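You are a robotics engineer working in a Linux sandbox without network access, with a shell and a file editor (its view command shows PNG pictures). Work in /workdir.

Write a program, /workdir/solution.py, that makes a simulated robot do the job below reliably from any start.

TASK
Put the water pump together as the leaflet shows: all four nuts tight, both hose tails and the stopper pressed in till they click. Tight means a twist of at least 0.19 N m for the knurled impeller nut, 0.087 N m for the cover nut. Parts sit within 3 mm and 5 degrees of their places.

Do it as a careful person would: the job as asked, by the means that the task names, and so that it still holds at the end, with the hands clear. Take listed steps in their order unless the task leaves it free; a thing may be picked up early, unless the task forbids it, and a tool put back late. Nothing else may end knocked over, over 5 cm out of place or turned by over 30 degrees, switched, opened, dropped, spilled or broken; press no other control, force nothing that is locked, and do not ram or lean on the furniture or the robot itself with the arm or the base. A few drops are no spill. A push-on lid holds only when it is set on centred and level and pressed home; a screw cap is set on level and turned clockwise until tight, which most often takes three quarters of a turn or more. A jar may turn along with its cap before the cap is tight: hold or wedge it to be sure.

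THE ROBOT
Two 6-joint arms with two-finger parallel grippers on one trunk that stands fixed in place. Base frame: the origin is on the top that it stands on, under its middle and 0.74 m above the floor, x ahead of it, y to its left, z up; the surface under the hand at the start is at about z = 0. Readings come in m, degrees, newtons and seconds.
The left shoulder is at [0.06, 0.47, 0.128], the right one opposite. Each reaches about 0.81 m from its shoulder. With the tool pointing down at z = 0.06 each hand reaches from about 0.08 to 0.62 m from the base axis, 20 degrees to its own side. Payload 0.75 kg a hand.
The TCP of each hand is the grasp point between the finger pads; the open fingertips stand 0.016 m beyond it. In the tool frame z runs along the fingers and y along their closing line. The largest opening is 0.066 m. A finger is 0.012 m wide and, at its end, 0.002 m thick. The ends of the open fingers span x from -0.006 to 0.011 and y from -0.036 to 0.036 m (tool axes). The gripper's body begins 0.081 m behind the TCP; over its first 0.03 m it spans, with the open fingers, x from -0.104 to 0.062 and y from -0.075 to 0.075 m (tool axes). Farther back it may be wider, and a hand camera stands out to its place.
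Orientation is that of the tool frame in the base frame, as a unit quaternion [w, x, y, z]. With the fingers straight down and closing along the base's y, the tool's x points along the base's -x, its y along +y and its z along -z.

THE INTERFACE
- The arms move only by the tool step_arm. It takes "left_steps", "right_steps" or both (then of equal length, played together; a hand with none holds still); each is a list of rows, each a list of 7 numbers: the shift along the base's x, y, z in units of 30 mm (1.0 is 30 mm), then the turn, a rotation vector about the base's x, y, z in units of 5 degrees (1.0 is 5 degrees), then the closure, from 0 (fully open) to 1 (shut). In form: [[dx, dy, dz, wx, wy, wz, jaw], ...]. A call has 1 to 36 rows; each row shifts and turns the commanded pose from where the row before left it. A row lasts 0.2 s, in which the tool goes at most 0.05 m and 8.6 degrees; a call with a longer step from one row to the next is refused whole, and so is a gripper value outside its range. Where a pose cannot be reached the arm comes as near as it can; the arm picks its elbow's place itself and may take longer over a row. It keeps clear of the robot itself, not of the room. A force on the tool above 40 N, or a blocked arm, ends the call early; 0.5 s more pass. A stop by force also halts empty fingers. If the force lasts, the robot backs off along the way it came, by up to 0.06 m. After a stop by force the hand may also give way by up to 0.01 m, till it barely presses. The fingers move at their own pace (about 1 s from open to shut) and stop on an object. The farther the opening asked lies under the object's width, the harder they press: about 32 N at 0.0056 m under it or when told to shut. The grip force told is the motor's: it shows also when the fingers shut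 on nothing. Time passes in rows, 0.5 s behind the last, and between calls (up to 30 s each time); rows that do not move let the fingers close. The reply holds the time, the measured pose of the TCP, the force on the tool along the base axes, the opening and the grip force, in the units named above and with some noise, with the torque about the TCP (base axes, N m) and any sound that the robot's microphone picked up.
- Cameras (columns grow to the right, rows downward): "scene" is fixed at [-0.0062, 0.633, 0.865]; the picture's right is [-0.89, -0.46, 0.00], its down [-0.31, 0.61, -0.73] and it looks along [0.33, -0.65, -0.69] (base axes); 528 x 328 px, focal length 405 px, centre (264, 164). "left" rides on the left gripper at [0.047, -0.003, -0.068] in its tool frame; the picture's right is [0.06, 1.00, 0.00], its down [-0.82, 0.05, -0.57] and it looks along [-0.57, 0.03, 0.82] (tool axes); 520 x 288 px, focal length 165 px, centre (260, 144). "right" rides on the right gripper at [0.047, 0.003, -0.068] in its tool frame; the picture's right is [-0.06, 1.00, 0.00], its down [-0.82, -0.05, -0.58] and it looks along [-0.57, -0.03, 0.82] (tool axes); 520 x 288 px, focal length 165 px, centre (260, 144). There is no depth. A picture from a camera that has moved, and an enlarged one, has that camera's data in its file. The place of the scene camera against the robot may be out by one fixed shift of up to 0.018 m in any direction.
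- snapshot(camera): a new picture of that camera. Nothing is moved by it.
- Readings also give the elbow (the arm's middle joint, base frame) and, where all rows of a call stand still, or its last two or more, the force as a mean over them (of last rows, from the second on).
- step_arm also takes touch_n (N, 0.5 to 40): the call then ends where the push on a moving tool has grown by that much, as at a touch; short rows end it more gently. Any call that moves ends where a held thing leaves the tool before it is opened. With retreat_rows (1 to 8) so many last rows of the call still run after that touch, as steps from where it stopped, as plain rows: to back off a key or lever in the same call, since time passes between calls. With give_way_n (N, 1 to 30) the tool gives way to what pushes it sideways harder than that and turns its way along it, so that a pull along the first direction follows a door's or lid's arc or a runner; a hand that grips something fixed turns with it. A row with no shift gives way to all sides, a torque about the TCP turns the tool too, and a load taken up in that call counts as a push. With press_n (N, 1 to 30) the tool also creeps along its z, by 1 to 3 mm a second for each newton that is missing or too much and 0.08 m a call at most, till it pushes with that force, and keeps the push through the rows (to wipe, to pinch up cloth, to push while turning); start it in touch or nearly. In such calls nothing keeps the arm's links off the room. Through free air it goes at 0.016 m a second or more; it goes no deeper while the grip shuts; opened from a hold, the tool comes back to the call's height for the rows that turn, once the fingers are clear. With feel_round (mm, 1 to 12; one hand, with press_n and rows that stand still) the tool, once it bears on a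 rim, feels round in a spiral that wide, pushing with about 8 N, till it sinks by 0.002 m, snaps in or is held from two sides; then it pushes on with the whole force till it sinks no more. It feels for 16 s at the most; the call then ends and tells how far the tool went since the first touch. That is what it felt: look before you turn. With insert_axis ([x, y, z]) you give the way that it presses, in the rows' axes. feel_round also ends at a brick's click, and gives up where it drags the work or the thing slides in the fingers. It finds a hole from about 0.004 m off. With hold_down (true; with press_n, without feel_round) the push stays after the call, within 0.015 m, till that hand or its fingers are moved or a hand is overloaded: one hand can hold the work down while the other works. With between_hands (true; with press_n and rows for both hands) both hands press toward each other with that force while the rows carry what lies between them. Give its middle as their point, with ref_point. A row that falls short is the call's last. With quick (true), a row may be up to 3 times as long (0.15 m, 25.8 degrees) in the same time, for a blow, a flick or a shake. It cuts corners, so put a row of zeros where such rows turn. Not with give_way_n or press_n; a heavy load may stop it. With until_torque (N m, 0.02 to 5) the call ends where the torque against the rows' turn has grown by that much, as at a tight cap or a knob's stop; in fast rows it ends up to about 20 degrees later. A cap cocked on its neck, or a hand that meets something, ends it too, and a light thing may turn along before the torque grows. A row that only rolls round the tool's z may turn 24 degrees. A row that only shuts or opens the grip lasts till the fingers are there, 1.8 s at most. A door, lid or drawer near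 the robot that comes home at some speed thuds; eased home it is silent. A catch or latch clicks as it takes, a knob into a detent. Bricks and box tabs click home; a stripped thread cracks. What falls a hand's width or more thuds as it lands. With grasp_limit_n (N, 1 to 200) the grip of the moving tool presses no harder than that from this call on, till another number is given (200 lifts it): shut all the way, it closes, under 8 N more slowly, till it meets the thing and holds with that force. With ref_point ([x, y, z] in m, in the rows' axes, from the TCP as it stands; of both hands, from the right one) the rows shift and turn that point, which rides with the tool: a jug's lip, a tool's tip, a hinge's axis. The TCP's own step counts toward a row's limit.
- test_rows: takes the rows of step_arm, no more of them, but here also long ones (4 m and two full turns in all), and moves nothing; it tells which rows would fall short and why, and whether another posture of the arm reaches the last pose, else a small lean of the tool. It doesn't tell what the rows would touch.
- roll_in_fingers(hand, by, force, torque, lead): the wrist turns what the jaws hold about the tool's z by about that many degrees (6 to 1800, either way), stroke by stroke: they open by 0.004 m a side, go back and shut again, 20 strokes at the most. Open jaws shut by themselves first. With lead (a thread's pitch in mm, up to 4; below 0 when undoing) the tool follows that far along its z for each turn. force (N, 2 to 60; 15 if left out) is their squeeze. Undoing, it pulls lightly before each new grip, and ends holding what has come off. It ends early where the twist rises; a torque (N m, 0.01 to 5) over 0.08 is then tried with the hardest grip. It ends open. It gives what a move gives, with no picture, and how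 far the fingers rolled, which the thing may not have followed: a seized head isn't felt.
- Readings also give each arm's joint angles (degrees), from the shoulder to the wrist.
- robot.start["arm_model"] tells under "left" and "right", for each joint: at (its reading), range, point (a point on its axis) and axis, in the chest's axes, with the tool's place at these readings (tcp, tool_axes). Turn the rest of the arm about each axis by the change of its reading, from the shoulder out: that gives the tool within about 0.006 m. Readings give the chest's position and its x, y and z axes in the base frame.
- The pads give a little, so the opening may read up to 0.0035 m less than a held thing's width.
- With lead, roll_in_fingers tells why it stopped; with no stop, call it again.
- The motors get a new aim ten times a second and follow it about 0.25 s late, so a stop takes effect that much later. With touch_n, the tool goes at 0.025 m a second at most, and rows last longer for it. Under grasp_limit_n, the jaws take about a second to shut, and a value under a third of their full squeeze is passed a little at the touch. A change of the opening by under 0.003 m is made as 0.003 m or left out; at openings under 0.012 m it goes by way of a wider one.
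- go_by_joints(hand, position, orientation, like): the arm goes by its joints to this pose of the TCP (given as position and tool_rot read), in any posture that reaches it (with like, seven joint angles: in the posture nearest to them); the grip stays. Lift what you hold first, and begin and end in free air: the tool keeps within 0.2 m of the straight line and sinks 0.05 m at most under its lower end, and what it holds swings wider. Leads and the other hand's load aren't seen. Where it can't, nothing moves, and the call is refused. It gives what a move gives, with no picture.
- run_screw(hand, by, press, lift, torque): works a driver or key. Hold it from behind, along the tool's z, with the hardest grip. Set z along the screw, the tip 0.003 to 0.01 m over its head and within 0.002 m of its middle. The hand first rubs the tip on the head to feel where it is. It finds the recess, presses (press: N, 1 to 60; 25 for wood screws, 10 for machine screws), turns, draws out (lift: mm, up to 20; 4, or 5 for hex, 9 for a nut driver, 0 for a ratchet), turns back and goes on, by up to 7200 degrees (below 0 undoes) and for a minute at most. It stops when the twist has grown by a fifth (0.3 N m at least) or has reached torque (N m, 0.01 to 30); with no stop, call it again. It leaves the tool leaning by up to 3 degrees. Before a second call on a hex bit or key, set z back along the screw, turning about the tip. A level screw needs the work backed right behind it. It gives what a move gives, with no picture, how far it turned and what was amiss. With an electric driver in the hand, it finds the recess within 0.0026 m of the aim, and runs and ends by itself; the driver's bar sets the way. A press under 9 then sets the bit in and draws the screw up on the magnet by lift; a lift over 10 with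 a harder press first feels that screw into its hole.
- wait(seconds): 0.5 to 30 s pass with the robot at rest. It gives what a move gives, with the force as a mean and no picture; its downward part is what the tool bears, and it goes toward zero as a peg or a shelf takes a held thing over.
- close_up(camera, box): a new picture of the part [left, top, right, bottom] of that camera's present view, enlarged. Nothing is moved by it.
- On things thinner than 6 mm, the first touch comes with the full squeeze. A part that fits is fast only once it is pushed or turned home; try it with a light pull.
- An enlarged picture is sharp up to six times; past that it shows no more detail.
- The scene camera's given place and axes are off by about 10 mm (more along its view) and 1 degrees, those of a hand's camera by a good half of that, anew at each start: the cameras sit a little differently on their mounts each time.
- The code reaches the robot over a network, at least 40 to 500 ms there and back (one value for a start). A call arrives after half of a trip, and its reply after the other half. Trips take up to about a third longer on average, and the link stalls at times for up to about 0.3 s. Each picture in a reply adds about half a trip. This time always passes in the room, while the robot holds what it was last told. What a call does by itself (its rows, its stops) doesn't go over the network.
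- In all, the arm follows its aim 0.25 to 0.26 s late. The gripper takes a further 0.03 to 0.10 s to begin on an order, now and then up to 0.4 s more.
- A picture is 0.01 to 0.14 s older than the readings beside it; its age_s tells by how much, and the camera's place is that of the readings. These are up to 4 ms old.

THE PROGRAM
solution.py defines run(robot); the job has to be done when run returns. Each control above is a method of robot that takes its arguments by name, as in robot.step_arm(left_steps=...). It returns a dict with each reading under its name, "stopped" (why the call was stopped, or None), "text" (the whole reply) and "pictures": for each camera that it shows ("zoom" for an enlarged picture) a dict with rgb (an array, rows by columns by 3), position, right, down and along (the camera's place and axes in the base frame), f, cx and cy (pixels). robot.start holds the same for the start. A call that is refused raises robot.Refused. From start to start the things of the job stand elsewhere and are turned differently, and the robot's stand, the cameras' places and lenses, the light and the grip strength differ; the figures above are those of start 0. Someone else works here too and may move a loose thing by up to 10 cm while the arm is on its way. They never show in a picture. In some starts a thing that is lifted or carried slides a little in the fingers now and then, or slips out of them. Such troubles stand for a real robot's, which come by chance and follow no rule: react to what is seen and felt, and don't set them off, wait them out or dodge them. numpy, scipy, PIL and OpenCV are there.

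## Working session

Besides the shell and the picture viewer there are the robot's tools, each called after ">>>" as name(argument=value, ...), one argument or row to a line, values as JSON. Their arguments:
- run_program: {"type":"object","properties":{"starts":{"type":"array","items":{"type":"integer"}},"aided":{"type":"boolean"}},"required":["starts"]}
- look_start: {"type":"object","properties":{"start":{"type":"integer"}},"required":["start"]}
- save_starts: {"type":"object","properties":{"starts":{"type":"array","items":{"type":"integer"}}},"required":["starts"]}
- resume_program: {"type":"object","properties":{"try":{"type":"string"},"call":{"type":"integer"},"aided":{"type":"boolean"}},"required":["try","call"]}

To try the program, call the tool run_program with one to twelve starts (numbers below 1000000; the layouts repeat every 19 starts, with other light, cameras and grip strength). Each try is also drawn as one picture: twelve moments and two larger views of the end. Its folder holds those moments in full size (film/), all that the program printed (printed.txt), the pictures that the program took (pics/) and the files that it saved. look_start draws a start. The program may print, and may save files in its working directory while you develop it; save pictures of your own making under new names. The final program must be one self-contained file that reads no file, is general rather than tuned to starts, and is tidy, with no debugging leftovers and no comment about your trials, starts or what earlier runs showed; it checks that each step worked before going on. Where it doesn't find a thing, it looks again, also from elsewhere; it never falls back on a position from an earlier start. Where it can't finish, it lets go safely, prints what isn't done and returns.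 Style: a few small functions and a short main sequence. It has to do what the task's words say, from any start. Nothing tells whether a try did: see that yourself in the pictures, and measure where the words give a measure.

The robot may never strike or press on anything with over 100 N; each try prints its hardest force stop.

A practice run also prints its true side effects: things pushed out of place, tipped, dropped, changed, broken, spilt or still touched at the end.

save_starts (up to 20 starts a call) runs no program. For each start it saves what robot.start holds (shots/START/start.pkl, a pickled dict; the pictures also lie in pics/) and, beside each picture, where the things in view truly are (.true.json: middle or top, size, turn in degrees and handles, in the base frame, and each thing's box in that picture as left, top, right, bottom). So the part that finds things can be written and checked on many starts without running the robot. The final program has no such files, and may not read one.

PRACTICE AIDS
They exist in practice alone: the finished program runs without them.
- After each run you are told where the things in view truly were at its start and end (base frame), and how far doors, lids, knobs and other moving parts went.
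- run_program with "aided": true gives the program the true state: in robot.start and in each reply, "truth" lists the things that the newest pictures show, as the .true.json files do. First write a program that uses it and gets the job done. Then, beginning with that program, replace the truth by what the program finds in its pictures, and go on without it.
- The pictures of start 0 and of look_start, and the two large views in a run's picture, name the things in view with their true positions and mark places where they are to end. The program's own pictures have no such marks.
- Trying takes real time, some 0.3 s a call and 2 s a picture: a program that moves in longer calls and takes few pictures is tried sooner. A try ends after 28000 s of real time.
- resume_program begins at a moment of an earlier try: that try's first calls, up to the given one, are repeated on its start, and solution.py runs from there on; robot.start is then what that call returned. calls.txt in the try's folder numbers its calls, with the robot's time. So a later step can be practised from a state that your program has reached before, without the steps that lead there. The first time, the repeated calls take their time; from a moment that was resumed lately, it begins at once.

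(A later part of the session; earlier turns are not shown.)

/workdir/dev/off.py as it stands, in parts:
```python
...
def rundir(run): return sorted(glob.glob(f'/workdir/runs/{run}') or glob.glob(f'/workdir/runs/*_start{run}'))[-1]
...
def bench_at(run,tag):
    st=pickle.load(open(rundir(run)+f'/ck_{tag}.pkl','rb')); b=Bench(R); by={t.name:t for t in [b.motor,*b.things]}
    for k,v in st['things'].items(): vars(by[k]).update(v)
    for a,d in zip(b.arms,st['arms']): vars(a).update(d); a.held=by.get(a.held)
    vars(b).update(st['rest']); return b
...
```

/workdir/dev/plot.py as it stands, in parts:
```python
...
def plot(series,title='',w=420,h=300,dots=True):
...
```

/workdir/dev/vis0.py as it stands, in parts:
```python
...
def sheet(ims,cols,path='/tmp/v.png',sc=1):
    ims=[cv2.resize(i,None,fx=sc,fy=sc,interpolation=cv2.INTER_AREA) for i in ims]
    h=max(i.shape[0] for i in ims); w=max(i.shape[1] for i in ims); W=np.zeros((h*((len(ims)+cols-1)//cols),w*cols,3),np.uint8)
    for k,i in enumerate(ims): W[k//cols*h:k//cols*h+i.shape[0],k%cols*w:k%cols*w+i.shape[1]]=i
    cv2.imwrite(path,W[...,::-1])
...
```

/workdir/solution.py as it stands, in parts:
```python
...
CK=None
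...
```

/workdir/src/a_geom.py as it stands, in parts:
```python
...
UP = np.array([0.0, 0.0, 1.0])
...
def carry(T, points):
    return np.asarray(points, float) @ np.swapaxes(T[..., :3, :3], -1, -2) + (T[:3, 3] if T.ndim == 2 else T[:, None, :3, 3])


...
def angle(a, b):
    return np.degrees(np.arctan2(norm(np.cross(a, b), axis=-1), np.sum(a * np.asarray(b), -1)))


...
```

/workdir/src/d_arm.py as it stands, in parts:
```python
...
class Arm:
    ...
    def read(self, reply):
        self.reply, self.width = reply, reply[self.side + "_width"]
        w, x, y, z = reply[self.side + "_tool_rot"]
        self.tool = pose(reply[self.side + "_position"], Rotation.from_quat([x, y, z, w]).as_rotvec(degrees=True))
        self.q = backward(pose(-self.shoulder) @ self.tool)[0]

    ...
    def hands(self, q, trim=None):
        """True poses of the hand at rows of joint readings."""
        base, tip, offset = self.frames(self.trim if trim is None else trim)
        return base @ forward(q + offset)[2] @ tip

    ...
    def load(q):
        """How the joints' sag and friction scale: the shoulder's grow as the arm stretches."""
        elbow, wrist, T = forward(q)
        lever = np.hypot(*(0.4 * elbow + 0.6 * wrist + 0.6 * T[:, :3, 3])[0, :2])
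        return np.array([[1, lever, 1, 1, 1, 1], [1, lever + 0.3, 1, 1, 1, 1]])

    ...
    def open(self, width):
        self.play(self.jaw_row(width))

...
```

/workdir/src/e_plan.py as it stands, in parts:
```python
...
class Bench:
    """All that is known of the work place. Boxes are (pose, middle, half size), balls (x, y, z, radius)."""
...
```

>>> run_program(
  starts=[39,40,41,43,45,46,47,48],
  aided=true,
)

```text
start 39: the program ran to its end; ended at 2844 s after 1247 calls; force stops 1, the hardest at 40 N; side effects: wet end nut0 is still touched; picture: runs/044_start39/film.png
truly, at the start (base frame, m): ceramic seal ring middle [0.205, 0.304, 0.016], turned 176.0 degrees; sprung shaft seal middle [0.224, 0.128, 0.019], turned 120.0 degrees; brass impeller middle [0.251, 0.384, 0.019], turned -95.0 degrees; pump gasket middle [0.4, 0.295, 0.026], turned -90.0 degrees; pump cover middle [0.316, -0.238, 0.046], turned 69.0 degrees; inlet strainer middle [0.341, 0.15, 0.028], turned 99.0 degrees; knurled impeller nut middle [0.493, 0.328, 0.018], turned 173.0 degrees; cover nut middle [0.273, -0.046, 0.017], turned -177.0 degrees; cover nut middle [0.202, -0.131, 0.017], turned 65.0 degrees; cover nut middle [0.212, -0.267, 0.017], turned -177.0 degrees; black hose tail middle [0.182, 0.072, 0.013], turned 170.0 degrees; orange hose tail middle [0.429, -0.25, 0.026], turned -68.0 degrees; priming stopper middle [0.211, -0.313, 0.007], turned -107.0 degrees; pump motor middle [0.33, 0.05, 0.098], turned -90.0 degrees; gasket rest middle [0.4, 0.295, 0.018], turned -90.0 degrees; pump work board middle [0.475, 0.05, 0.006], turned -90.0 degrees
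truly, at the end (base frame, m): ceramic seal ring middle [0.33, 0.051, 0.141], turned 23.0 degrees; sprung shaft seal middle [0.33, 0.05, 0.153], turned 94.0 degrees; brass impeller middle [0.33, 0.051, 0.166], turned 94.0 degrees; pump gasket middle [0.33, 0.051, 0.139], turned -90.0 degrees; pump cover middle [0.329, 0.051, 0.174], turned -90.0 degrees; inlet strainer middle [0.341, 0.15, 0.028], turned 99.0 degrees; knurled impeller nut middle [0.33, 0.05, 0.179], turned 68.0 degrees; cover nut middle [0.306, 0.093, 0.158], turned 10.0 degrees; cover nut middle [0.492, -0.013, 0.017], turned -1.0 degrees; cover nut middle [0.212, -0.267, 0.017], turned 179.0 degrees; black hose tail middle [0.182, 0.072, 0.013], turned 170.0 degrees; orange hose tail middle [0.43, -0.249, 0.026], turned -68.0 degrees; priming stopper middle [0.211, -0.313, 0.007], turned -107.0 degrees; pump motor middle [0.33, 0.05, 0.098], turned -90.0 degrees; pump work board middle [0.475, 0.05, 0.006], turned -90.0 degrees; gasket rest middle [0.4, 0.295, 0.018], turned -90.0 degrees
0:p1 1:p1P2!1 2:p1 3:p1s2!1 4:p1 5:k6p3!4 SKIP 6:p5s7!9 7:k3p1s1!2 ABORT real 5404

start 40: the program ran to its end; ended at 2751 s after 1218 calls; force stops 1, the hardest at 40 N; side effects: wet end nut1 is still touched; picture: runs/044_start40/film.png
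truly, at the start (base frame, m): ceramic seal ring middle [0.449, -0.165, 0.016], turned -137.0 degrees; sprung shaft seal middle [0.257, -0.262, 0.019], turned 166.0 degrees; brass impeller middle [0.281, 0.151, 0.019], turned -9.0 degrees; pump gasket middle [0.4, 0.095, 0.026], turned -90.0 degrees; pump cover middle [0.347, -0.517, 0.044], turned 116.0 degrees; inlet strainer middle [0.176, 0.0, 0.012], turned -90.0 degrees; knurled impeller nut middle [0.31, -0.323, 0.018], turned 33.0 degrees; cover nut middle [0.32, -0.272, 0.017], turned -175.0 degrees; cover nut middle [0.214, -0.076, 0.017], turned -176.0 degrees; black hose tail middle [0.189, -0.343, 0.017], turned -150.0 degrees; orange hose tail middle [0.36, -0.314, 0.026], turned -94.0 degrees; priming stopper middle [0.185, -0.132, 0.007], turned -155.0 degrees; pump motor middle [0.33, -0.15, 0.098], turned -90.0 degrees; nut driver middle [0.5, -0.35, 0.027], turned -90.0 degrees; pump work board middle [0.475, -0.15, 0.006], turned -90.0 degrees
truly, at the end (base frame, m): brass impeller middle [0.33, -0.149, 0.166], turned 3.0 degrees; pump gasket middle [0.33, -0.148, 0.139], turned -91.0 degrees; pump cover middle [0.33, -0.15, 0.174], turned -89.0 degrees; inlet strainer middle [0.176, 0.0, 0.012], turned -90.0 degrees; cover nut middle [0.306, -0.107, 0.162], turned 135.0 degrees; black hose tail middle [0.189, -0.343, 0.016], turned -145.0 degrees; priming stopper middle [0.185, -0.132, 0.007], turned -155.0 degrees; pump motor middle [0.33, -0.149, 0.098], turned -90.0 degrees; pump work board middle [0.475, -0.149, 0.006], turned -90.0 degrees; gasket rest middle [0.4, 0.095, 0.018], turned -90.0 degrees; nut driver middle [0.5, -0.35, 0.027], turned -90.0 degrees; pump leaflet middle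 [0.71, -0.027, 0.145], turned -102.0 degrees
0:p2 1:p3P2!1 2:p1 3:p1s1 4:p1 5:p3 6:k2p5s2!1 7:p2s5!4 ABORT real 5403

start 41: the program ran to its end; ended at 2149 s after 1188 calls; force stops 0; side effects: wet end nut1 is still touched; picture: runs/044_start41/film.png
truly, at the start (base frame, m): ceramic seal ring middle [0.21, -0.011, 0.016], turned -32.0 degrees; sprung shaft seal middle [0.209, 0.226, 0.019], turned -43.0 degrees; brass impeller middle [0.286, 0.368, 0.019], turned -26.0 degrees; pump gasket middle [0.4, 0.295, 0.026], turned -90.0 degrees; pump cover middle [0.37, -0.271, 0.046], turned 177.0 degrees; inlet strainer middle [0.336, 0.193, 0.028], turned -46.0 degrees; knurled impeller nut middle [0.187, 0.062, 0.006], turned -95.0 degrees; cover nut middle [0.22, -0.132, 0.017], turned -176.0 degrees; cover nut middle [0.227, 0.081, 0.017], turned -176.0 degrees; cover nut middle [0.384, -0.058, 0.017], turned -175.0 degrees; black hose tail middle [0.208, 0.142, 0.026], turned 81.0 degrees; orange hose tail middle [0.474, 0.113, 0.026], turned 67.0 degrees; priming stopper middle [0.19, -0.3, 0.007], turned -60.0 degrees; pump motor middle [0.33, 0.05, 0.098], turned -90.0 degrees; gasket rest middle [0.4, 0.295, 0.018], turned -90.0 degrees; pump work board middle [0.475, 0.05, 0.006], turned -90.0 degrees
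truly, at the end (base frame, m): ceramic seal ring middle [0.331, 0.049, 0.141], turned -129.0 degrees; sprung shaft seal middle [0.331, 0.049, 0.153], turned 140.0 degrees; brass impeller middle [0.33, 0.05, 0.166], turned 123.0 degrees; pump gasket middle [0.33, 0.049, 0.138], turned 31.0 degrees; pump cover middle [0.329, 0.05, 0.174], turned -90.0 degrees; inlet strainer middle [0.336, 0.193, 0.028], turned -46.0 degrees; knurled impeller nut middle [0.33, 0.05, 0.179], turned 130.0 degrees; cover nut middle [0.379, 0.05, 0.157], turned -110.0 degrees; cover nut middle [0.306, 0.092, 0.157], turned 162.0 degrees; black hose tail middle [0.202, 0.142, 0.026], turned 170.0 degrees; orange hose tail middle [0.469, 0.115, 0.026], turned 156.0 degrees; priming stopper middle [0.19, -0.3, 0.007], turned -60.0 degrees; pump motor middle [0.33, 0.05, 0.098], turned -90.0 degrees; pump work board middle [0.475, 0.05, 0.006], turned -90.0 degrees; gasket rest middle [0.4, 0.295, 0.018], turned -90.0 degrees; pump leaflet middle [0.644, 0.18, 0.145], turned -90.0 degrees
0:p1 1:p1P1 2:p1 3:p2s1 4:p1 5:k2p1 SKIP 6:p1s2!1 7:p1s1 ABORT real 5402

start 43: the program ran to its end; ended at 2497 s after 1205 calls; force stops 11, the hardest at 53 N; side effects: wet end cover is still touched; picture: runs/044_start43/film.png
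truly, at the start (base frame, m): ceramic seal ring middle [0.33, 0.161, 0.016], turned 91.0 degrees; sprung shaft seal middle [0.211, 0.036, 0.019], turned -85.0 degrees; brass impeller middle [0.196, 0.386, 0.018], turned 71.0 degrees; pump gasket middle [0.4, 0.295, 0.026], turned -90.0 degrees; pump cover middle [0.36, -0.312, 0.044], turned 91.0 degrees; inlet strainer middle [0.445, 0.104, 0.028], turned 164.0 degrees; knurled impeller nut middle [0.2, 0.097, 0.018], turned -13.0 degrees; cover nut middle [0.327, -0.06, 0.017], turned -176.0 degrees; cover nut middle [0.376, -0.189, 0.017], turned -176.0 degrees; cover nut middle [0.43, -0.06, 0.017], turned -176.0 degrees; black hose tail middle [0.49, 0.168, 0.026], turned 157.0 degrees; orange hose tail middle [0.448, 0.058, 0.026], turned 104.0 degrees; priming stopper middle [0.239, -0.275, 0.019], turned -132.0 degrees; pump motor middle [0.33, 0.05, 0.098], turned -90.0 degrees; gasket rest middle [0.4, 0.295, 0.018], turned -90.0 degrees; pump work board middle [0.475, 0.05, 0.006], turned -90.0 degrees
truly, at the end (base frame, m): ceramic seal ring middle [0.33, 0.05, 0.141], turned 79.0 degrees; sprung shaft seal middle [0.33, 0.05, 0.153], turned -161.0 degrees; brass impeller middle [0.196, 0.386, 0.018], turned 71.0 degrees; pump gasket middle [0.329, 0.051, 0.139], turned 149.0 degrees; pump cover middle [0.276, -0.169, 0.046], turned -155.0 degrees; inlet strainer middle [0.445, 0.104, 0.028], turned 164.0 degrees; knurled impeller nut middle [0.33, 0.05, 0.179], turned -29.0 degrees; cover nut middle [0.327, -0.06, 0.017], turned -176.0 degrees; cover nut middle [0.376, -0.189, 0.017], turned -176.0 degrees; cover nut middle [0.43, -0.06, 0.017], turned -176.0 degrees; black hose tail middle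 [0.49, 0.168, 0.026], turned 157.0 degrees; orange hose tail middle [0.448, 0.058, 0.026], turned 104.0 degrees; priming stopper middle [0.239, -0.275, 0.019], turned -132.0 degrees; pump motor middle [0.33, 0.05, 0.098], turned -90.0 degrees; nut driver middle [0.5, -0.15, 0.027], turned -90.0 degrees; pump work board middle [0.475, 0.05, 0.006], turned -90.0 degrees
Stopped, as the left arm was held up. Not done: cover, cover nut 1, cover nut 2, cover nut 3, stopper, black hose tail, orange hose tail, strainer.
0:p1 1:p1P2!1 SKIP 2:!23 3:p1s1 4:p1 5:k6!9 real 3651

start 45: the program ran to its end; ended at 2828 s after 1430 calls; force stops 0; side effects: wet end nut0 is still touched; picture: runs/044_start45/film.png
truly, at the start (base frame, m): ceramic seal ring middle [0.364, 0.15, 0.016], turned 82.0 degrees; sprung shaft seal middle [0.115, 0.067, 0.019], turned 43.0 degrees; brass impeller middle [0.131, 0.325, 0.019], turned -9.0 degrees; pump gasket middle [0.3, 0.245, 0.026], turned -90.0 degrees; pump cover middle [0.3, -0.255, 0.046], turned -90.0 degrees; inlet strainer middle [0.075, 0.199, 0.012], turned -85.0 degrees; knurled impeller nut middle [0.399, -0.041, 0.018], turned -93.0 degrees; cover nut middle [0.192, -0.304, 0.017], turned -176.0 degrees; cover nut middle [0.089, -0.102, 0.005], turned 158.0 degrees; cover nut middle [0.113, -0.257, 0.017], turned -177.0 degrees; black hose tail middle [0.163, -0.113, 0.026], turned -32.0 degrees; orange hose tail middle [0.25, -0.35, 0.025], turned 162.0 degrees; priming stopper middle [0.222, -0.179, 0.019], turned 92.0 degrees; pump motor middle [0.23, 0.0, 0.098], turned -90.0 degrees; gasket rest middle [0.3, 0.245, 0.018], turned -90.0 degrees; nut driver middle [0.4, -0.2, 0.027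], turned -90.0 degrees
truly, at the end (base frame, m): ceramic seal ring middle [0.231, 0.0, 0.141], turned -91.0 degrees; brass impeller middle [0.131, 0.325, 0.019], turned -9.0 degrees; pump gasket middle [0.231, 0.001, 0.139], turned 151.0 degrees; pump cover middle [0.23, 0.001, 0.174], turned -88.0 degrees; inlet strainer middle [0.075, 0.199, 0.012], turned -85.0 degrees; knurled impeller nut middle [0.231, 0.001, 0.179], turned -152.0 degrees; cover nut middle [0.203, 0.045, 0.181], turned -46.0 degrees; cover nut middle [0.089, -0.102, 0.005], turned 158.0 degrees; black hose tail middle [0.162, -0.114, 0.026], turned -32.0 degrees; orange hose tail middle [0.25, -0.35, 0.025], turned 162.0 degrees; priming stopper middle [0.222, -0.179, 0.019], turned 92.0 degrees; pump motor middle [0.231, 0.001, 0.098], turned -89.0 degrees; pump work board middle [0.375, 0.0, 0.006], turned -90.0 degrees; gasket rest middle [0.303, 0.243, 0.018], turned -90.0 degrees; pump leaflet middle [0.544, 0.13, 0.145], turned -90.0 degrees; nut driver middle [0.4, -0.2, 0.027], turned -90.0 degrees
0:p1 1:p1P1 SKIP 2:!21 3:p2s1 4:p1 5:p1 6:p1s3!2 7:k2p2 ABORT real 5403

start 46: the program ran to its end; ended at 2243 s after 1026 calls; force stops 0; side effects: wet end cover is still touched; picture: runs/044_start46/film.png
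truly, at the start (base frame, m): ceramic seal ring middle [0.236, 0.354, 0.014], turned -104.0 degrees; sprung shaft seal middle [0.442, 0.267, 0.019], turned 15.0 degrees; brass impeller middle [0.154, 0.101, 0.019], turned 118.0 degrees; pump gasket middle [0.35, 0.245, 0.026], turned -90.0 degrees; pump cover middle [0.348, -0.358, 0.045], turned 108.0 degrees; inlet strainer middle [0.123, 0.028, 0.012], turned 95.0 degrees; knurled impeller nut middle [0.239, 0.144, 0.018], turned 103.0 degrees; cover nut middle [0.303, -0.104, 0.017], turned -173.0 degrees; cover nut middle [0.23, -0.103, 0.017], turned -174.0 degrees; cover nut middle [0.21, -0.333, 0.017], turned -174.0 degrees; black hose tail middle [0.162, -0.067, 0.026], turned -78.0 degrees; orange hose tail middle [0.285, -0.21, 0.026], turned 93.0 degrees; priming stopper middle [0.418, -0.059, 0.019], turned 112.0 degrees; pump motor middle [0.28, 0.0, 0.098], turned -90.0 degrees; gasket rest middle [0.35, 0.245, 0.018], turned -90.0 degrees; pump work board middle [0.425, 0.0, 0.006], turned -90.0 degrees
truly, at the end (base frame, m): ceramic seal ring middle [0.281, 0.001, 0.141], turned 112.0 degrees; sprung shaft seal middle [0.28, 0.001, 0.153], turned 28.0 degrees; brass impeller middle [0.281, 0.001, 0.166], turned 40.0 degrees; pump gasket middle [0.281, 0.001, 0.139], turned -90.0 degrees; pump cover middle [0.278, -0.002, 0.203], turned -91.0 degrees; inlet strainer middle [0.123, 0.028, 0.012], turned 95.0 degrees; knurled impeller nut middle [0.28, 0.001, 0.179], turned 121.0 degrees; cover nut middle [0.23, -0.103, 0.017], turned -173.0 degrees; cover nut middle [0.21, -0.333, 0.017], turned -173.0 degrees; black hose tail middle [0.163, -0.067, 0.026], turned -78.0 degrees; orange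 hose tail middle [0.284, -0.21, 0.026], turned 93.0 degrees; priming stopper middle [0.418, -0.059, 0.019], turned 112.0 degrees; pump motor middle [0.28, 0.001, 0.098], turned -90.0 degrees; pump work board middle [0.425, 0.0, 0.006], turned -90.0 degrees; gasket rest middle [0.344, 0.25, 0.018], turned -87.0 degrees; nut driver middle [0.45, -0.2, 0.027], turned -90.0 degrees
0:p1 1:p1P1 2:p1 3:p1s1 4:k4p1!3 SKIP 5:p22 ABORT real 4298

start 47: the program ran to its end; ended at 2332 s after 1040 calls; force stops 1, the hardest at 42 N; side effects: wet end nut1 is still touched; picture: runs/044_start47/film.png
truly, at the start (base frame, m): ceramic seal ring middle [0.208, 0.035, 0.016], turned 29.0 degrees; sprung shaft seal middle [0.187, 0.12, 0.012], turned 56.0 degrees; brass impeller middle [0.22, 0.419, 0.019], turned 29.0 degrees; pump gasket middle [0.4, 0.395, 0.026], turned -90.0 degrees; pump cover middle [0.294, -0.219, 0.043], turned 93.0 degrees; inlet strainer middle [0.461, 0.146, 0.028], turned -2.0 degrees; knurled impeller nut middle [0.207, 0.181, 0.018], turned 30.0 degrees; cover nut middle [0.319, 0.24, 0.017], turned -175.0 degrees; cover nut middle [0.283, 0.059, 0.017], turned -176.0 degrees; cover nut middle [0.421, 0.156, 0.017], turned -176.0 degrees; black hose tail middle [0.389, -0.091, 0.026], turned -149.0 degrees; orange hose tail middle [0.217, -0.114, 0.026], turned 144.0 degrees; priming stopper middle [0.234, 0.133, 0.019], turned -122.0 degrees; pump motor middle [0.33, 0.15, 0.098], turned -90.0 degrees; gasket rest middle [0.4, 0.395, 0.018], turned -90.0 degrees; pump work board middle [0.475, 0.15, 0.006], turned -90.0 degrees
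truly, at the end (base frame, m): ceramic seal ring middle [0.331, 0.15, 0.141], turned -15.0 degrees; brass impeller middle [0.33, 0.15, 0.166], turned -110.0 degrees; pump gasket middle [0.331, 0.15, 0.139], turned 151.0 degrees; pump cover middle [0.33, 0.151, 0.174], turned -90.0 degrees; inlet strainer middle [0.461, 0.146, 0.028], turned -2.0 degrees; knurled impeller nut middle [0.331, 0.15, 0.179], turned 24.0 degrees; cover nut middle [0.38, 0.15, 0.157], turned 69.0 degrees; cover nut middle [0.306, 0.192, 0.157], turned -29.0 degrees; cover nut middle [0.421, 0.156, 0.017], turned 179.0 degrees; black hose tail middle [0.389, -0.092, 0.026], turned -149.0 degrees; orange hose tail middle [0.217, -0.113, 0.026], turned 144.0 degrees; priming stopper middle [0.234, 0.133, 0.019], turned -122.0 degrees; pump motor middle [0.331, 0.15, 0.098], turned -90.0 degrees; pump work board middle [0.476, 0.15, 0.006], turned -90.0 degrees; gasket rest middle [0.391, 0.391, 0.018], turned -102.0 degrees; pump leaflet middle [0.645, 0.28, 0.145], turned -90.0 degrees
0:p1 1:p1P1 2:p1 3:p3s1 4:p1 5:k2p1 6:k2p3s1 7:k2p2s2!1 ABORT real 5400

start 48: the program ran to its end; ended at 2203 s after 983 calls; force stops 0; side effects: none; picture: runs/044_start48/film.png
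truly, at the start (base frame, m): ceramic seal ring middle [0.308, -0.236, 0.016], turned 131.0 degrees; sprung shaft seal middle [0.48, 0.02, 0.019], turned 0.0 degrees; brass impeller middle [0.278, 0.268, 0.019], turned -14.0 degrees; pump gasket middle [0.4, 0.195, 0.026], turned -90.0 degrees; pump cover middle [0.362, -0.37, 0.046], turned -83.0 degrees; inlet strainer middle [0.29, 0.197, 0.028], turned 8.0 degrees; knurled impeller nut middle [0.241, 0.101, 0.018], turned -17.0 degrees; cover nut middle [0.334, 0.044, 0.017], turned -175.0 degrees; cover nut middle [0.185, -0.004, 0.005], turned -117.0 degrees; cover nut middle [0.216, -0.093, 0.017], turned -176.0 degrees; black hose tail middle [0.374, -0.226, 0.026], turned 158.0 degrees; orange hose tail middle [0.22, -0.284, 0.026], turned 139.0 degrees; priming stopper middle [0.276, -0.163, 0.019], turned -128.0 degrees; pump motor middle [0.33, -0.05, 0.098], turned -90.0 degrees; gasket rest middle [0.4, 0.195, 0.018], turned -90.0 degrees; nut driver middle [0.5, -0.25, 0.027], turned -90.0 degrees
truly, at the end (base frame, m): ceramic seal ring middle [0.33, -0.05, 0.141], turned -38.0 degrees; sprung shaft seal middle [0.331, -0.049, 0.153], turned 19.0 degrees; brass impeller middle [0.331, -0.05, 0.166], turned 117.0 degrees; pump gasket middle [0.331, -0.05, 0.139], turned 150.0 degrees; pump cover middle [0.362, -0.37, 0.046], turned -83.0 degrees; inlet strainer middle [0.29, 0.197, 0.028], turned 8.0 degrees; knurled impeller nut middle [0.33, -0.05, 0.179], turned -65.0 degrees; cover nut middle [0.334, 0.044, 0.017], turned -172.0 degrees; cover nut middle [0.185, -0.004, 0.005], turned -117.0 degrees; cover nut middle [0.216, -0.093, 0.017], turned -173.0 degrees; black hose tail middle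 [0.372, -0.231, 0.026], turned -113.0 degrees; orange hose tail middle [0.217, -0.288, 0.026], turned -131.0 degrees; priming stopper middle [0.275, -0.162, 0.019], turned 144.0 degrees; nut driver middle [0.5, -0.25, 0.027], turned -90.0 degrees; pump motor middle [0.33, -0.05, 0.098], turned -90.0 degrees; pump work board middle [0.475, -0.05, 0.006], turned -90.0 degrees
0:p1 1:k2p2P2!1 2:p1 3:k3p1s1!2 SKIP 4:p1!21 ABORT real 3455
```

```bash
cd /workdir; cat > dev/ov <<'E'
#!/usr/bin/env python3
# overview of a run: calls/real per part, failures
import sys,glob,re,collections
for d in sorted(glob.glob(f'/workdir/runs/{sys.argv[1]}_*')):
    L=open(d+'/trace.txt').read().split('\n'); ck=[l.split() for l in L if ' CK ' in l]; s=''; n0=t0=0
    for c in ck: s+=f' {int(c[0])-n0}/{int(c[6])-t0} [{c[2]}]'; n0,t0=int(c[0]),int(c[6])
    print(d.split('_',1)[1],s)
    F=collections.OrderedDict()
    for l in L:
        if '!!' in l and 'no place to look' not in l:
            k=re.sub(r"Failed\(|\)|'|the ",'',l.split('!!')[1].strip())[:70]; F.setdefault(k,[]).append(l.split()[0])
    for k,v in F.items(): print('    ',k,','.join(v[:4]),f'x{len(v)}'*(len(v)>4))
E
chmod +x dev/ov; dev/ov 044
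```

```text
start39  56/172 [cal] 129/380 [0] 41/142 [1] 89/316 [2] 41/148 [3] 161/906 [4] 32/122 [5] 221/809 [6] 283/1209 [7]
     play left arm was held up 286,468,583,618 x6
     height_over_seat cover nut 1 is not on pump 951,966,979,994 x9
     check_hold cover nut 2 is not in fingers 1086 
     play right arm was held up 1127 
start40  60/201 [cal] 324/905 [0] 61/273 [1] 112/461 [2] 37/128 [3] 107/691 [4] 34/131 [5] 59/238 [6] 264/1640 [7]
     play right arm was held up 522,972 
     height_over_seat cover nut 2 is not on pump 1109,1123,1137,1151 
start41  53/152 [cal] 129/367 [0] 31/109 [1] 63/233 [2] 35/113 [3] 136/843 [4] 32/128 [5] 65/250 [6] 408/1771 [7]
     play left arm was held up 649 
start43  54/151 [cal] 316/795 [0] 36/125 [1] 87/268 [2] 405/1125 [3] 129/578 [4] 38/151 [5]
     play left arm was held up 461,1150,1190,1194 x7
     play right arm was held up 1072,1088 
     play GiveUp(left arm was held up 1200,1202 
start45  55/155 [cal] 233/621 [0] 40/142 [1] 69/245 [2] 404/1140 [3] 129/567 [4] 31/121 [5] 47/186 [6] 369/1931 [7]
     play right arm was held up 801 
     play left arm was held up 1202,1262 
start46  53/154 [cal] 175/444 [0] 39/150 [1] 59/217 [2] 32/117 [3] 132/1044 [4] 135/327 [5]
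     check_hold gasket is not in fingers 501,542,585 
start47  54/159 [cal] 146/432 [0] 52/207 [1] 63/241 [2] 34/121 [3] 151/923 [4] 36/166 [5] 75/320 [6] 241/1662 [7]
     play left arm was held up 940 
start48  56/183 [cal] 154/380 [0] 36/138 [1] 109/408 [2] 40/156 [3] 187/980 [4]
     locate shaft seal is not where it should be 251 
     play right arm was held up 407,434 
     inspect gasket is not on pump 617 
```

```bash
cd /workdir && for s in 39 40 41 43 45 47 48; do echo "== $s"; grep -E "TEXT" runs/044_start$s/trace.txt | sed -E 's/ +/ /g; s/hand out of reach, approached as far as the arm can: row [0-9, ]+//; s/\(the readings are from after the stop\)//; s/\[.*//' | cut -c1-150 | head -8; done
```

```text
== 39
 941 TEXT heard: thud 
== 40
== 41
== 43
== 45
 801 TEXT right (row 10: joint 5 at its end (1 is at the shoulder); short by 0.004 m and 1.0 degrees) 
== 47
== 48
```

```bash
cd /workdir && W=200 dev/tr 41 314 450 ; W=200 dev/tr 41 547 760 'sight'
```

```text
 314 sight l impeller nut 24 0.81 [-0.9 -1.1 -0.4 2.3 3.1] true[0 -2 -1] tilt 0/0
 316 sight l impeller nut 24 0.79 [0.5 0.9 -0.1 0.2 0.1] true[0 -2 -1] tilt 0/0
 319 arrive l [0.2 -0.2 0.9 -0.1 -0.2] x3
 320 shut l 200 24.8
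 322 sight l impeller nut 24 0.94 [0.2 0.2 -0.5 0.1 0.2] true[-1 -2 -1] tilt 1/0
 322 put_on l impeller nut
 322 line_up l impeller nut
 325 sight l impeller nut 24 0.90 [0.1 -0.1 -0.1 -0.1 -0.1] true[-1 -5 0] tilt 1/0
 326 sight l motor 24 0.92 [-0.6 -0.1 0.8 0.1 0] 
 339 arrive l 0.3 1.8 [-0.3 -0.2 -0.9 0.2 -0.2] x13
 343 touch_down l 4.93 206.7/2 206.7/2 206.6/7 206.2/5
 344 sight l impeller nut 24 0.91 [-0.3 0.5 0.1 3.5 1.6] true[-1 -5 -1] tilt 5/4
 344 probe l impeller nut [-0.1 0.1 0] False [0.2 -0.1 -0.3 3.9 2.2] F[-4.6 7.4 5.4]
 348 arrive l 0.3 1.8 [0.1 0 1.4 -0.2 0.1] x3
 352 touch_down l 2.63 207.7/-3 204.4/-4 204.4/1 204.4/2
 353 sight l impeller nut 24 0.93 [0 0 0 -1.1 -0.5] true[-1 -5 -1] tilt 0/0
 353 probe l impeller nut [-0.3 0.4 0] True [-0.4 0.7 -2.7 -0.2 -0.1] F[-4.7 9 2]
 353 release l
 356 secure impeller nut
 356 inspect impeller nut
 359 sight l motor 24 0.91 [0.1 0.1 0 0 0] 
 360 height_over_seat l impeller nut 0.80 [-0.5 0.9 8.4 -0.2 -0.2] true[-1 -5 -2] tilt 0/0
 360 screw impeller nut
 363 sight l motor 24 0.94 [-0.3 -0.1 0 0 0] 
 365 height_over_seat l impeller nut 0.73 [-0.6 0.3 8.3 -0.2 -0.2] true[-1 -4 -2] tilt 0/0
 371 arrive l [0.5 -0.4 -0.4 0 0] x5
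 404 tighten l impeller nut 0.031 64
 442 = True -5 8 6 6 3 5 6 4 2 3 7 2 2 1 4 5 4 1 0 7 7 5 5 0 8 11 10 -12 21 37 40 -12 23 53 -5 4 51 -1
 443 = True
 443 inspect impeller nut
 446 sight l motor 24 0.94 [0.4 0.1 0.1 0 0] 
 447 height_over_seat l impeller nut 0.77 [-1 0 0.7 0.1 -0.4] true[-1 -4 -1] tilt 0/0
 447 CK 4 t 899.3 real 1817
 447 #### gasket
 447 plan gasket 0 left lean 0/0 tip [-45.2 12.1 -1.5] open 34
 447 pick gasket
 568 arrive r [-0.8 -1.2 -2.1 -0.7 0] x18
 569 shut r 200 10.2
 571 put_on r cover nut 1
 571 line_up r cover nut 1
 600 arrive r 0.3 1.8 [-0.9 -1 -6.1 -0.4 0.6] x25
 601 touch_down r 10.1 180.4/-1
 602 probe r cover nut 1 [0.3 -0.4 0] True [1.2 1.3 -8 -0.6 1.1] F[-11.7 -10.1 -1.1]
 603 release r
 606 secure cover nut 1
 606 inspect cover nut 1
 610 height_over_seat l cover nut 1 0.94 [1.4 0.6 5.2 -0.5 -0.3] true[-2 -3 1] tilt 180/0
 610 screw cover nut 1
 615 height_over_seat l cover nut 1 0.78 [1.2 -0.3 4.8 0.1 -0.3] true[-2 -5 1] tilt 180/0
 626 arrive l [0.5 0.3 1.2 -0.2 -0.1] x10
 649 STOP step_arm stopped in row 9 (left hand): the held thing left the tool; the commanded pose is now the measured one
 649 !! play Failed('the left arm was held up')
 649 come_clear l
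 653 come_clear r
 655 secure cover nut 1
 655 inspect cover nut 1
 660 height_over_seat l cover nut 1 0.72 [1.1 -0.4 3 -0.3 0.6] true[-2 -4 0] tilt 180/0
 660 screw cover nut 1
 665 height_over_seat l cover nut 1 0.72 [1.1 -0.2 2.1 0.1 -0.3] true[-2 -4 1] tilt 180/0
 668 arrive l [-0.3 0.5 1.1 -0.1 -0.1] x2
 675 tighten l cover nut 1 0.0165 48
```

```bash
cd /workdir && for s in 39 40 41 43 45 47 48; do echo "== $s"; grep -E "STOP" runs/044_start$s/trace.txt | sed -E 's/ +/ /g; s/step_arm stopped in//; s/\(the readings are from after the stop\)//; s/; the commanded.*//' | cut -c1-130 | head -7; done;  W=300 dev/tr 41 676 960 'sight' | head -40
```

```text
== 39
 286 STOP  row 2 (left hand): the force on the tool passed its limit at 40 N 
 468 STOP  row 2 (left hand): the held thing left the tool
 583 STOP  row 4 (left hand): the arm was blocked
 618 STOP  row 5 (left hand): the arm was blocked
 655 STOP  row 5 (left hand): the arm was blocked
 691 STOP  row 6 (left hand): the arm was blocked
1127 STOP  row 1 (right hand): the held thing left the tool
== 40
 522 STOP  row 3 (right hand): the force on the tool passed its limit at 40 N 
 972 STOP  row 1 (right hand): the held thing left the tool
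== 41
 649 STOP  row 9 (left hand): the held thing left the tool
== 43
 461 STOP  row 3 (left hand): the force on the tool passed its limit at 43 N 
1072 STOP  row 7 (right hand): the force on the tool passed its limit at 53 N 
1088 STOP  row 8 (right hand): the force on the tool passed its limit at 47 N 
1150 STOP  row 6 (left hand): the force on the tool passed its limit at 40 N 
1190 STOP  row 4 (left hand): the force on the tool passed its limit at 40 N 
1194 STOP  row 1 (left hand): the force on the tool passed its limit at 40 N 
1197 STOP  row 5 (left hand): the force on the tool passed its limit at 40 N 
== 45
1202 STOP  row 2 (left hand): the held thing left the tool
1262 STOP  row 2 (left hand): the held thing left the tool
== 47
 940 STOP  row 8 (left hand): the force on the tool passed its limit at 42 N 
== 48
 407 STOP  row 8 (right hand): the held thing left the tool
 434 STOP  row 5 (right hand): the held thing left the tool
 945 SKIPPED
 945 come_clear l
 950 come_clear r
 952 CK 7 t 1753.1 real 3966
 952 #### cover nut 2
 952 plan cover nut 2 0 left lean 30/60 tip [0 0 11] open 24
 952 pick cover nut 2
```

```bash
cd /workdir && cat > dev/lg.py <<'E'
exec(open('/workdir/dev/off.py').read())
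def log(r):
    L=pickle.load(open(rundir(r)+'/log.pkl','rb')); b=Bench(R); out={}
    for c in L:
        a=b.arms[c[2]=='right']; a.read({a.side+'_position':c[3],a.side+'_tool_rot':c[4],a.side+'_width':c[7],a.side+'_torque':c[6],a.side+'_force':c[5]})
        out[c[0]]=dict(n=c[0],t=c[1],side=c[2],q=a.q,tool=a.tool,F=a.force,tw=a.twist,w=c[7]*1e3,M=np.array(c[6]))
    return out
E
cat > /tmp/t.py <<'E'
exec(open('/workdir/dev/lg.py').read())
import matplotlib; matplotlib.use('Agg'); import matplotlib.pyplot as P
E
python3 /tmp/t.py 2>&1 | tail -1; cat dev/plot.py; for s in 39 40 41 43 45 46 47 48; do echo "== $s"; grep -E "screw|tighten|height_over_seat . (cover nut|impeller nut)" runs/044_start$s/trace.txt | sed -E 's/ +/ /g; s/height_over_seat . (cover|impeller) nut//; s/\[ /[/g; s/true.*//; s/(cover|impeller) nut//; s/tighten/T/; s/screw/S/' | python3 -c "
import sys,re
o=''
for l in sys.stdin:
    w=l.replace('[',' ').replace(']',' ').split()
    o+=(' | '+w[0]+'S' if w[1]=='S' else f' {w[0]}T{w[2]}{w[-1]}' if w[1]=='T' else f' {w[0]}:{w[-3]}')
print(o)"; done
```

```text
ModuleNotFoundError: No module named 'matplotlib'
import numpy as np,cv2
def plot(series,title='',w=420,h=300,dots=True):
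    im=np.full((h,w,3),255,np.uint8); X=np.concatenate([s[0] for s in series]); Y=np.concatenate([s[1] for s in series])
    x0,x1,y0,y1=X.min(),X.max(),Y.min(),Y.max(); f=lambda x,y:(int(30+(x-x0)/(x1-x0+1e-9)*(w-40)),int(h-20-(y-y0)/(y1-y0+1e-9)*(h-45)))
    cv2.line(im,f(x0,0),f(x1,0),(200,200,200))
    for s,c in zip(series,[(200,0,0),(0,140,0),(0,0,220),(0,0,0),(200,0,200),(0,160,200)]*3):
        P=[f(x,y) for x,y in zip(*s)]
        for p,q in zip(P,P[1:]): cv2.line(im,p,q,c,1,cv2.LINE_AA)
        if dots:
            for p in P: cv2.circle(im,p,2,c,-1)
    cv2.putText(im,f'{title} x {x0:.2f}..{x1:.2f} y {y0:.2f}..{y1:.2f}',(3,14),0,0.45,(0,0,0),1); return im
== 39
 386:8.5 | 386S 392:8.4 429Tl64 479:1.1 | 479S 484:0.8 491Tl64 517:0.4 946:-1.1 | 946S 961:-1.1 | 961S 974:-1.1 | 974S 989:-1.2 | 989S 1004:-1.1 | 1004S 1018:1.6 | 1018S 1038:-1.1 | 1038S 1182:5.5 | 1182S 1187:5.6 1219Tl48
== 40
 627:8.6 | 627S 632:8.3 671Tr64 701:1.2 895:5.2 | 895S 900:5.5 937Tr48 983:0.5 | 983S 988:-0.1 997Tr48 1058:-0.5 1104:6.4 | 1104S 1118:6.7 | 1118S 1132:6.9 | 1132S 1146:6.5 | 1146S 1160:6.6 | 1160S 1165:0.2 1170Tr48
== 41
 360:8.4 | 360S 365:8.3 404Tl64 447:0.7 610:5.2 | 610S 615:4.8 660:3. | 660S 665:2.1 675Tl48 994:5.8 | 994S 999:5.8 1036Tl48
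== 43
 933:7.6 | 933S 938:8. 979Tl64 1027:1.
== 45
 847:7.5 | 847S 852:8.5 891Tl64 930:0.9 1044:5.3 | 1044S 1049:5.4 1084Tl48 1213:1.4 | 1213S 1218:0.9 1227Tl48 1273:21.6 | 1273S 1278:0.2 1284Tl48 1377:0.
== 46
 392:8. | 392S 397:8.2 433Tr64 490:0.8
== 47
 402:8.3 | 402S 407:8.3 444Tl64 500:0.9 710:5.6 | 710S 715:5.1 748Tl48 852:-0. 932:6. | 932S 937:5.7 950:5.9 | 950S 955:5.6 987Tl48
== 48
 481:8.4 | 481S 486:8.1 524Tr64 582:0.9
```

```bash
cd /workdir && cat > /tmp/t.py <<'E'
exec(open('/workdir/dev/lg.py').read()); exec(open('dev/plot.py').read())
ims=[]
for r,a,b in(('41',627,944),('45',1055,1202),('45',1220,1372),('47',720,848),('40',905,1054),('47',960,1040)):
    L=log(r); C=[L[n] for n in range(a,b) if n in L and L[n]['w']<14]; x=np.array([c['n'] for c in C])
    ims.append(plot([(x,np.array([c['tw'] for c in C])),(x,np.array([c['w']-10 for c in C])/10-.2),(x[[0,-1]],np.array([.2,.2]))],r,w=780,h=300))
sheet(ims,2)
E
python3 /tmp/t.py
```

```text
(no output)
```

View /tmp/v.png

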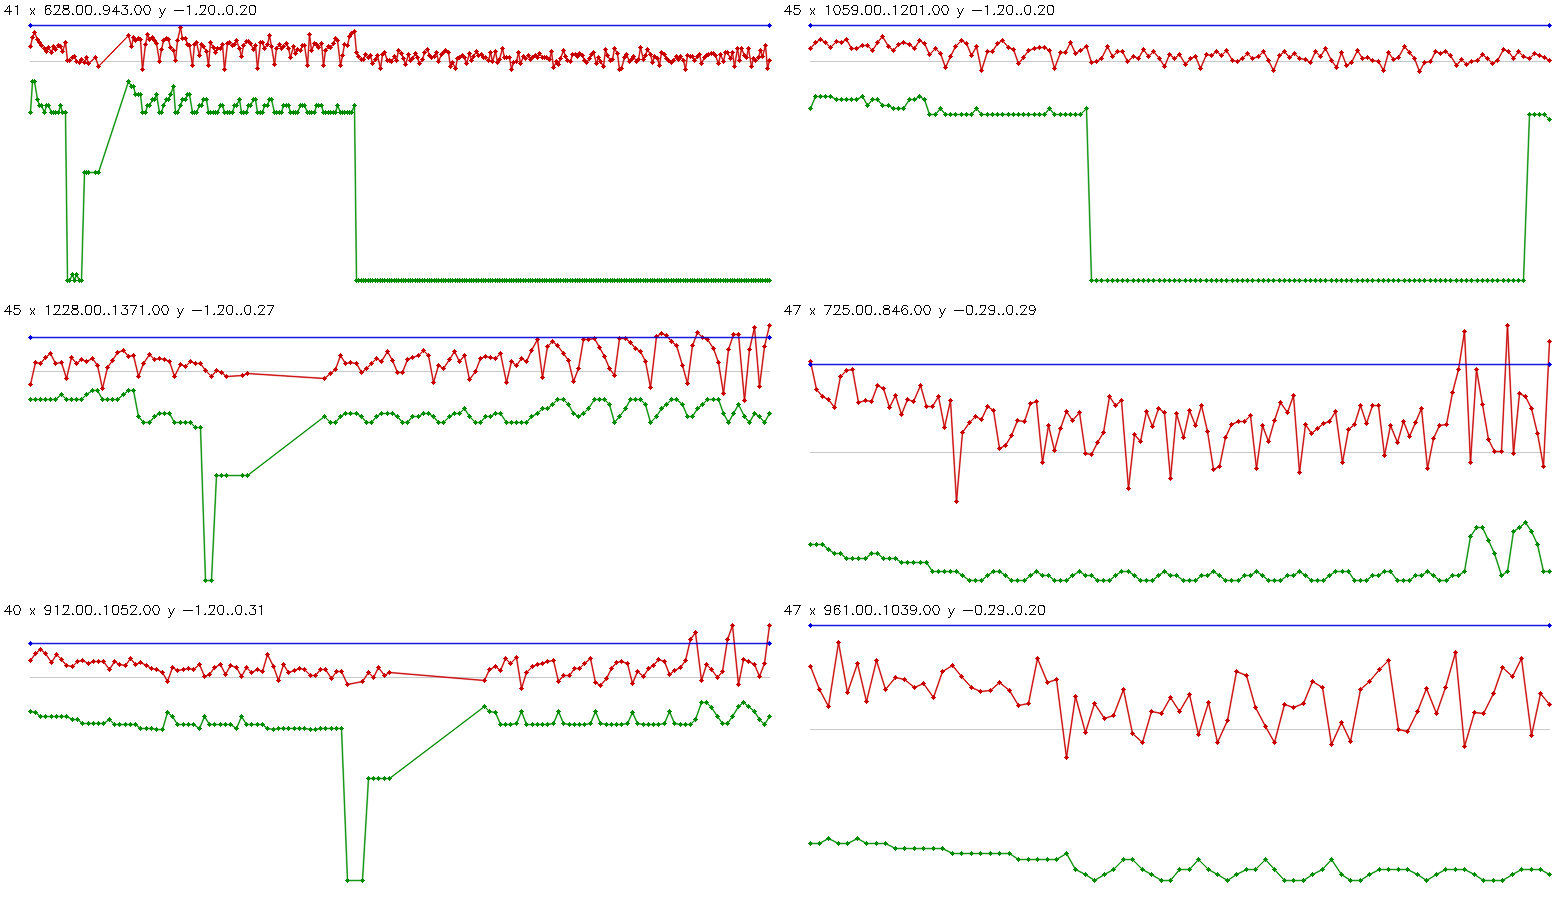

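```bash
cd /workdir && cat > /tmp/t.py <<'E'
exec(open('/workdir/dev/lg.py').read()); exec(open('dev/plot.py').read())
ims=[]
for r,a,b,ck_,i in(('41',626,944,'6',6),('45',1055,1202,'6',6),('47',718,848,'6',6),('40',903,1054,'6',6),('39',396,470,'3',3),('41',370,442,'3',3)):
    L=log(r); B=bench_at(r,ck_); C=[L[n] for n in range(a,b) if n in L]; 
    P=np.array([carry(inv(B.things[i].place),B.arms[c['side']=='right'].hands(c['q'])[0][:3,3])*1e3 for c in C]); k=(np.abs(P)<[8,8,24]).all(1); x=np.array([c['n'] for c in C])[k]; P=P[k]
    c=[c for c,kk in zip(C,k) if kk]; print(r,c[3]['q'],'lean',angle(B.arms[c[3]['side']=='right'].hands(c[3]['q'])[0][:3,2],-UP))
    ims.append(plot([(x,P[:,j]) for j in range(3)]+[(x,np.array([d['w'] for d in c]).clip(0,26)/2)],r,w=520,h=300,dots=False))
sheet(ims,3)
E
python3 /tmp/t.py; ls runs/044_start41/film
```

```text
41 [-46.59  51.22  29.17 -16.82 101.2  -25.73] lean 15.266459484817686
45 [-60.32  49.22  33.43 -14.05  99.7  138.01] lean 15.156596328103975
47 [-40.76  40.54  48.8   -8.35 103.05 -38.53] lean 15.567054332683705
40 [ 40.21  38.98  51.35  11.83 100.48  41.84] lean 16.159285475021377
39 [-55.4   39.97  43.55  -4.13  96.4  -80.71] lean 0.6447818960891262
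41 [-56.95  40.23  43.04  -1.55  94.8  -19.29] lean 0.4481387546903503
00_0s.png
01_63s.png
02_129s.png
03_193s.png
04_317s.png
05_500s.png
06_773s.png
07_1013s.png
08_1252s.png
09_1465s.png
10_1802s.png
11_2149s.png
```

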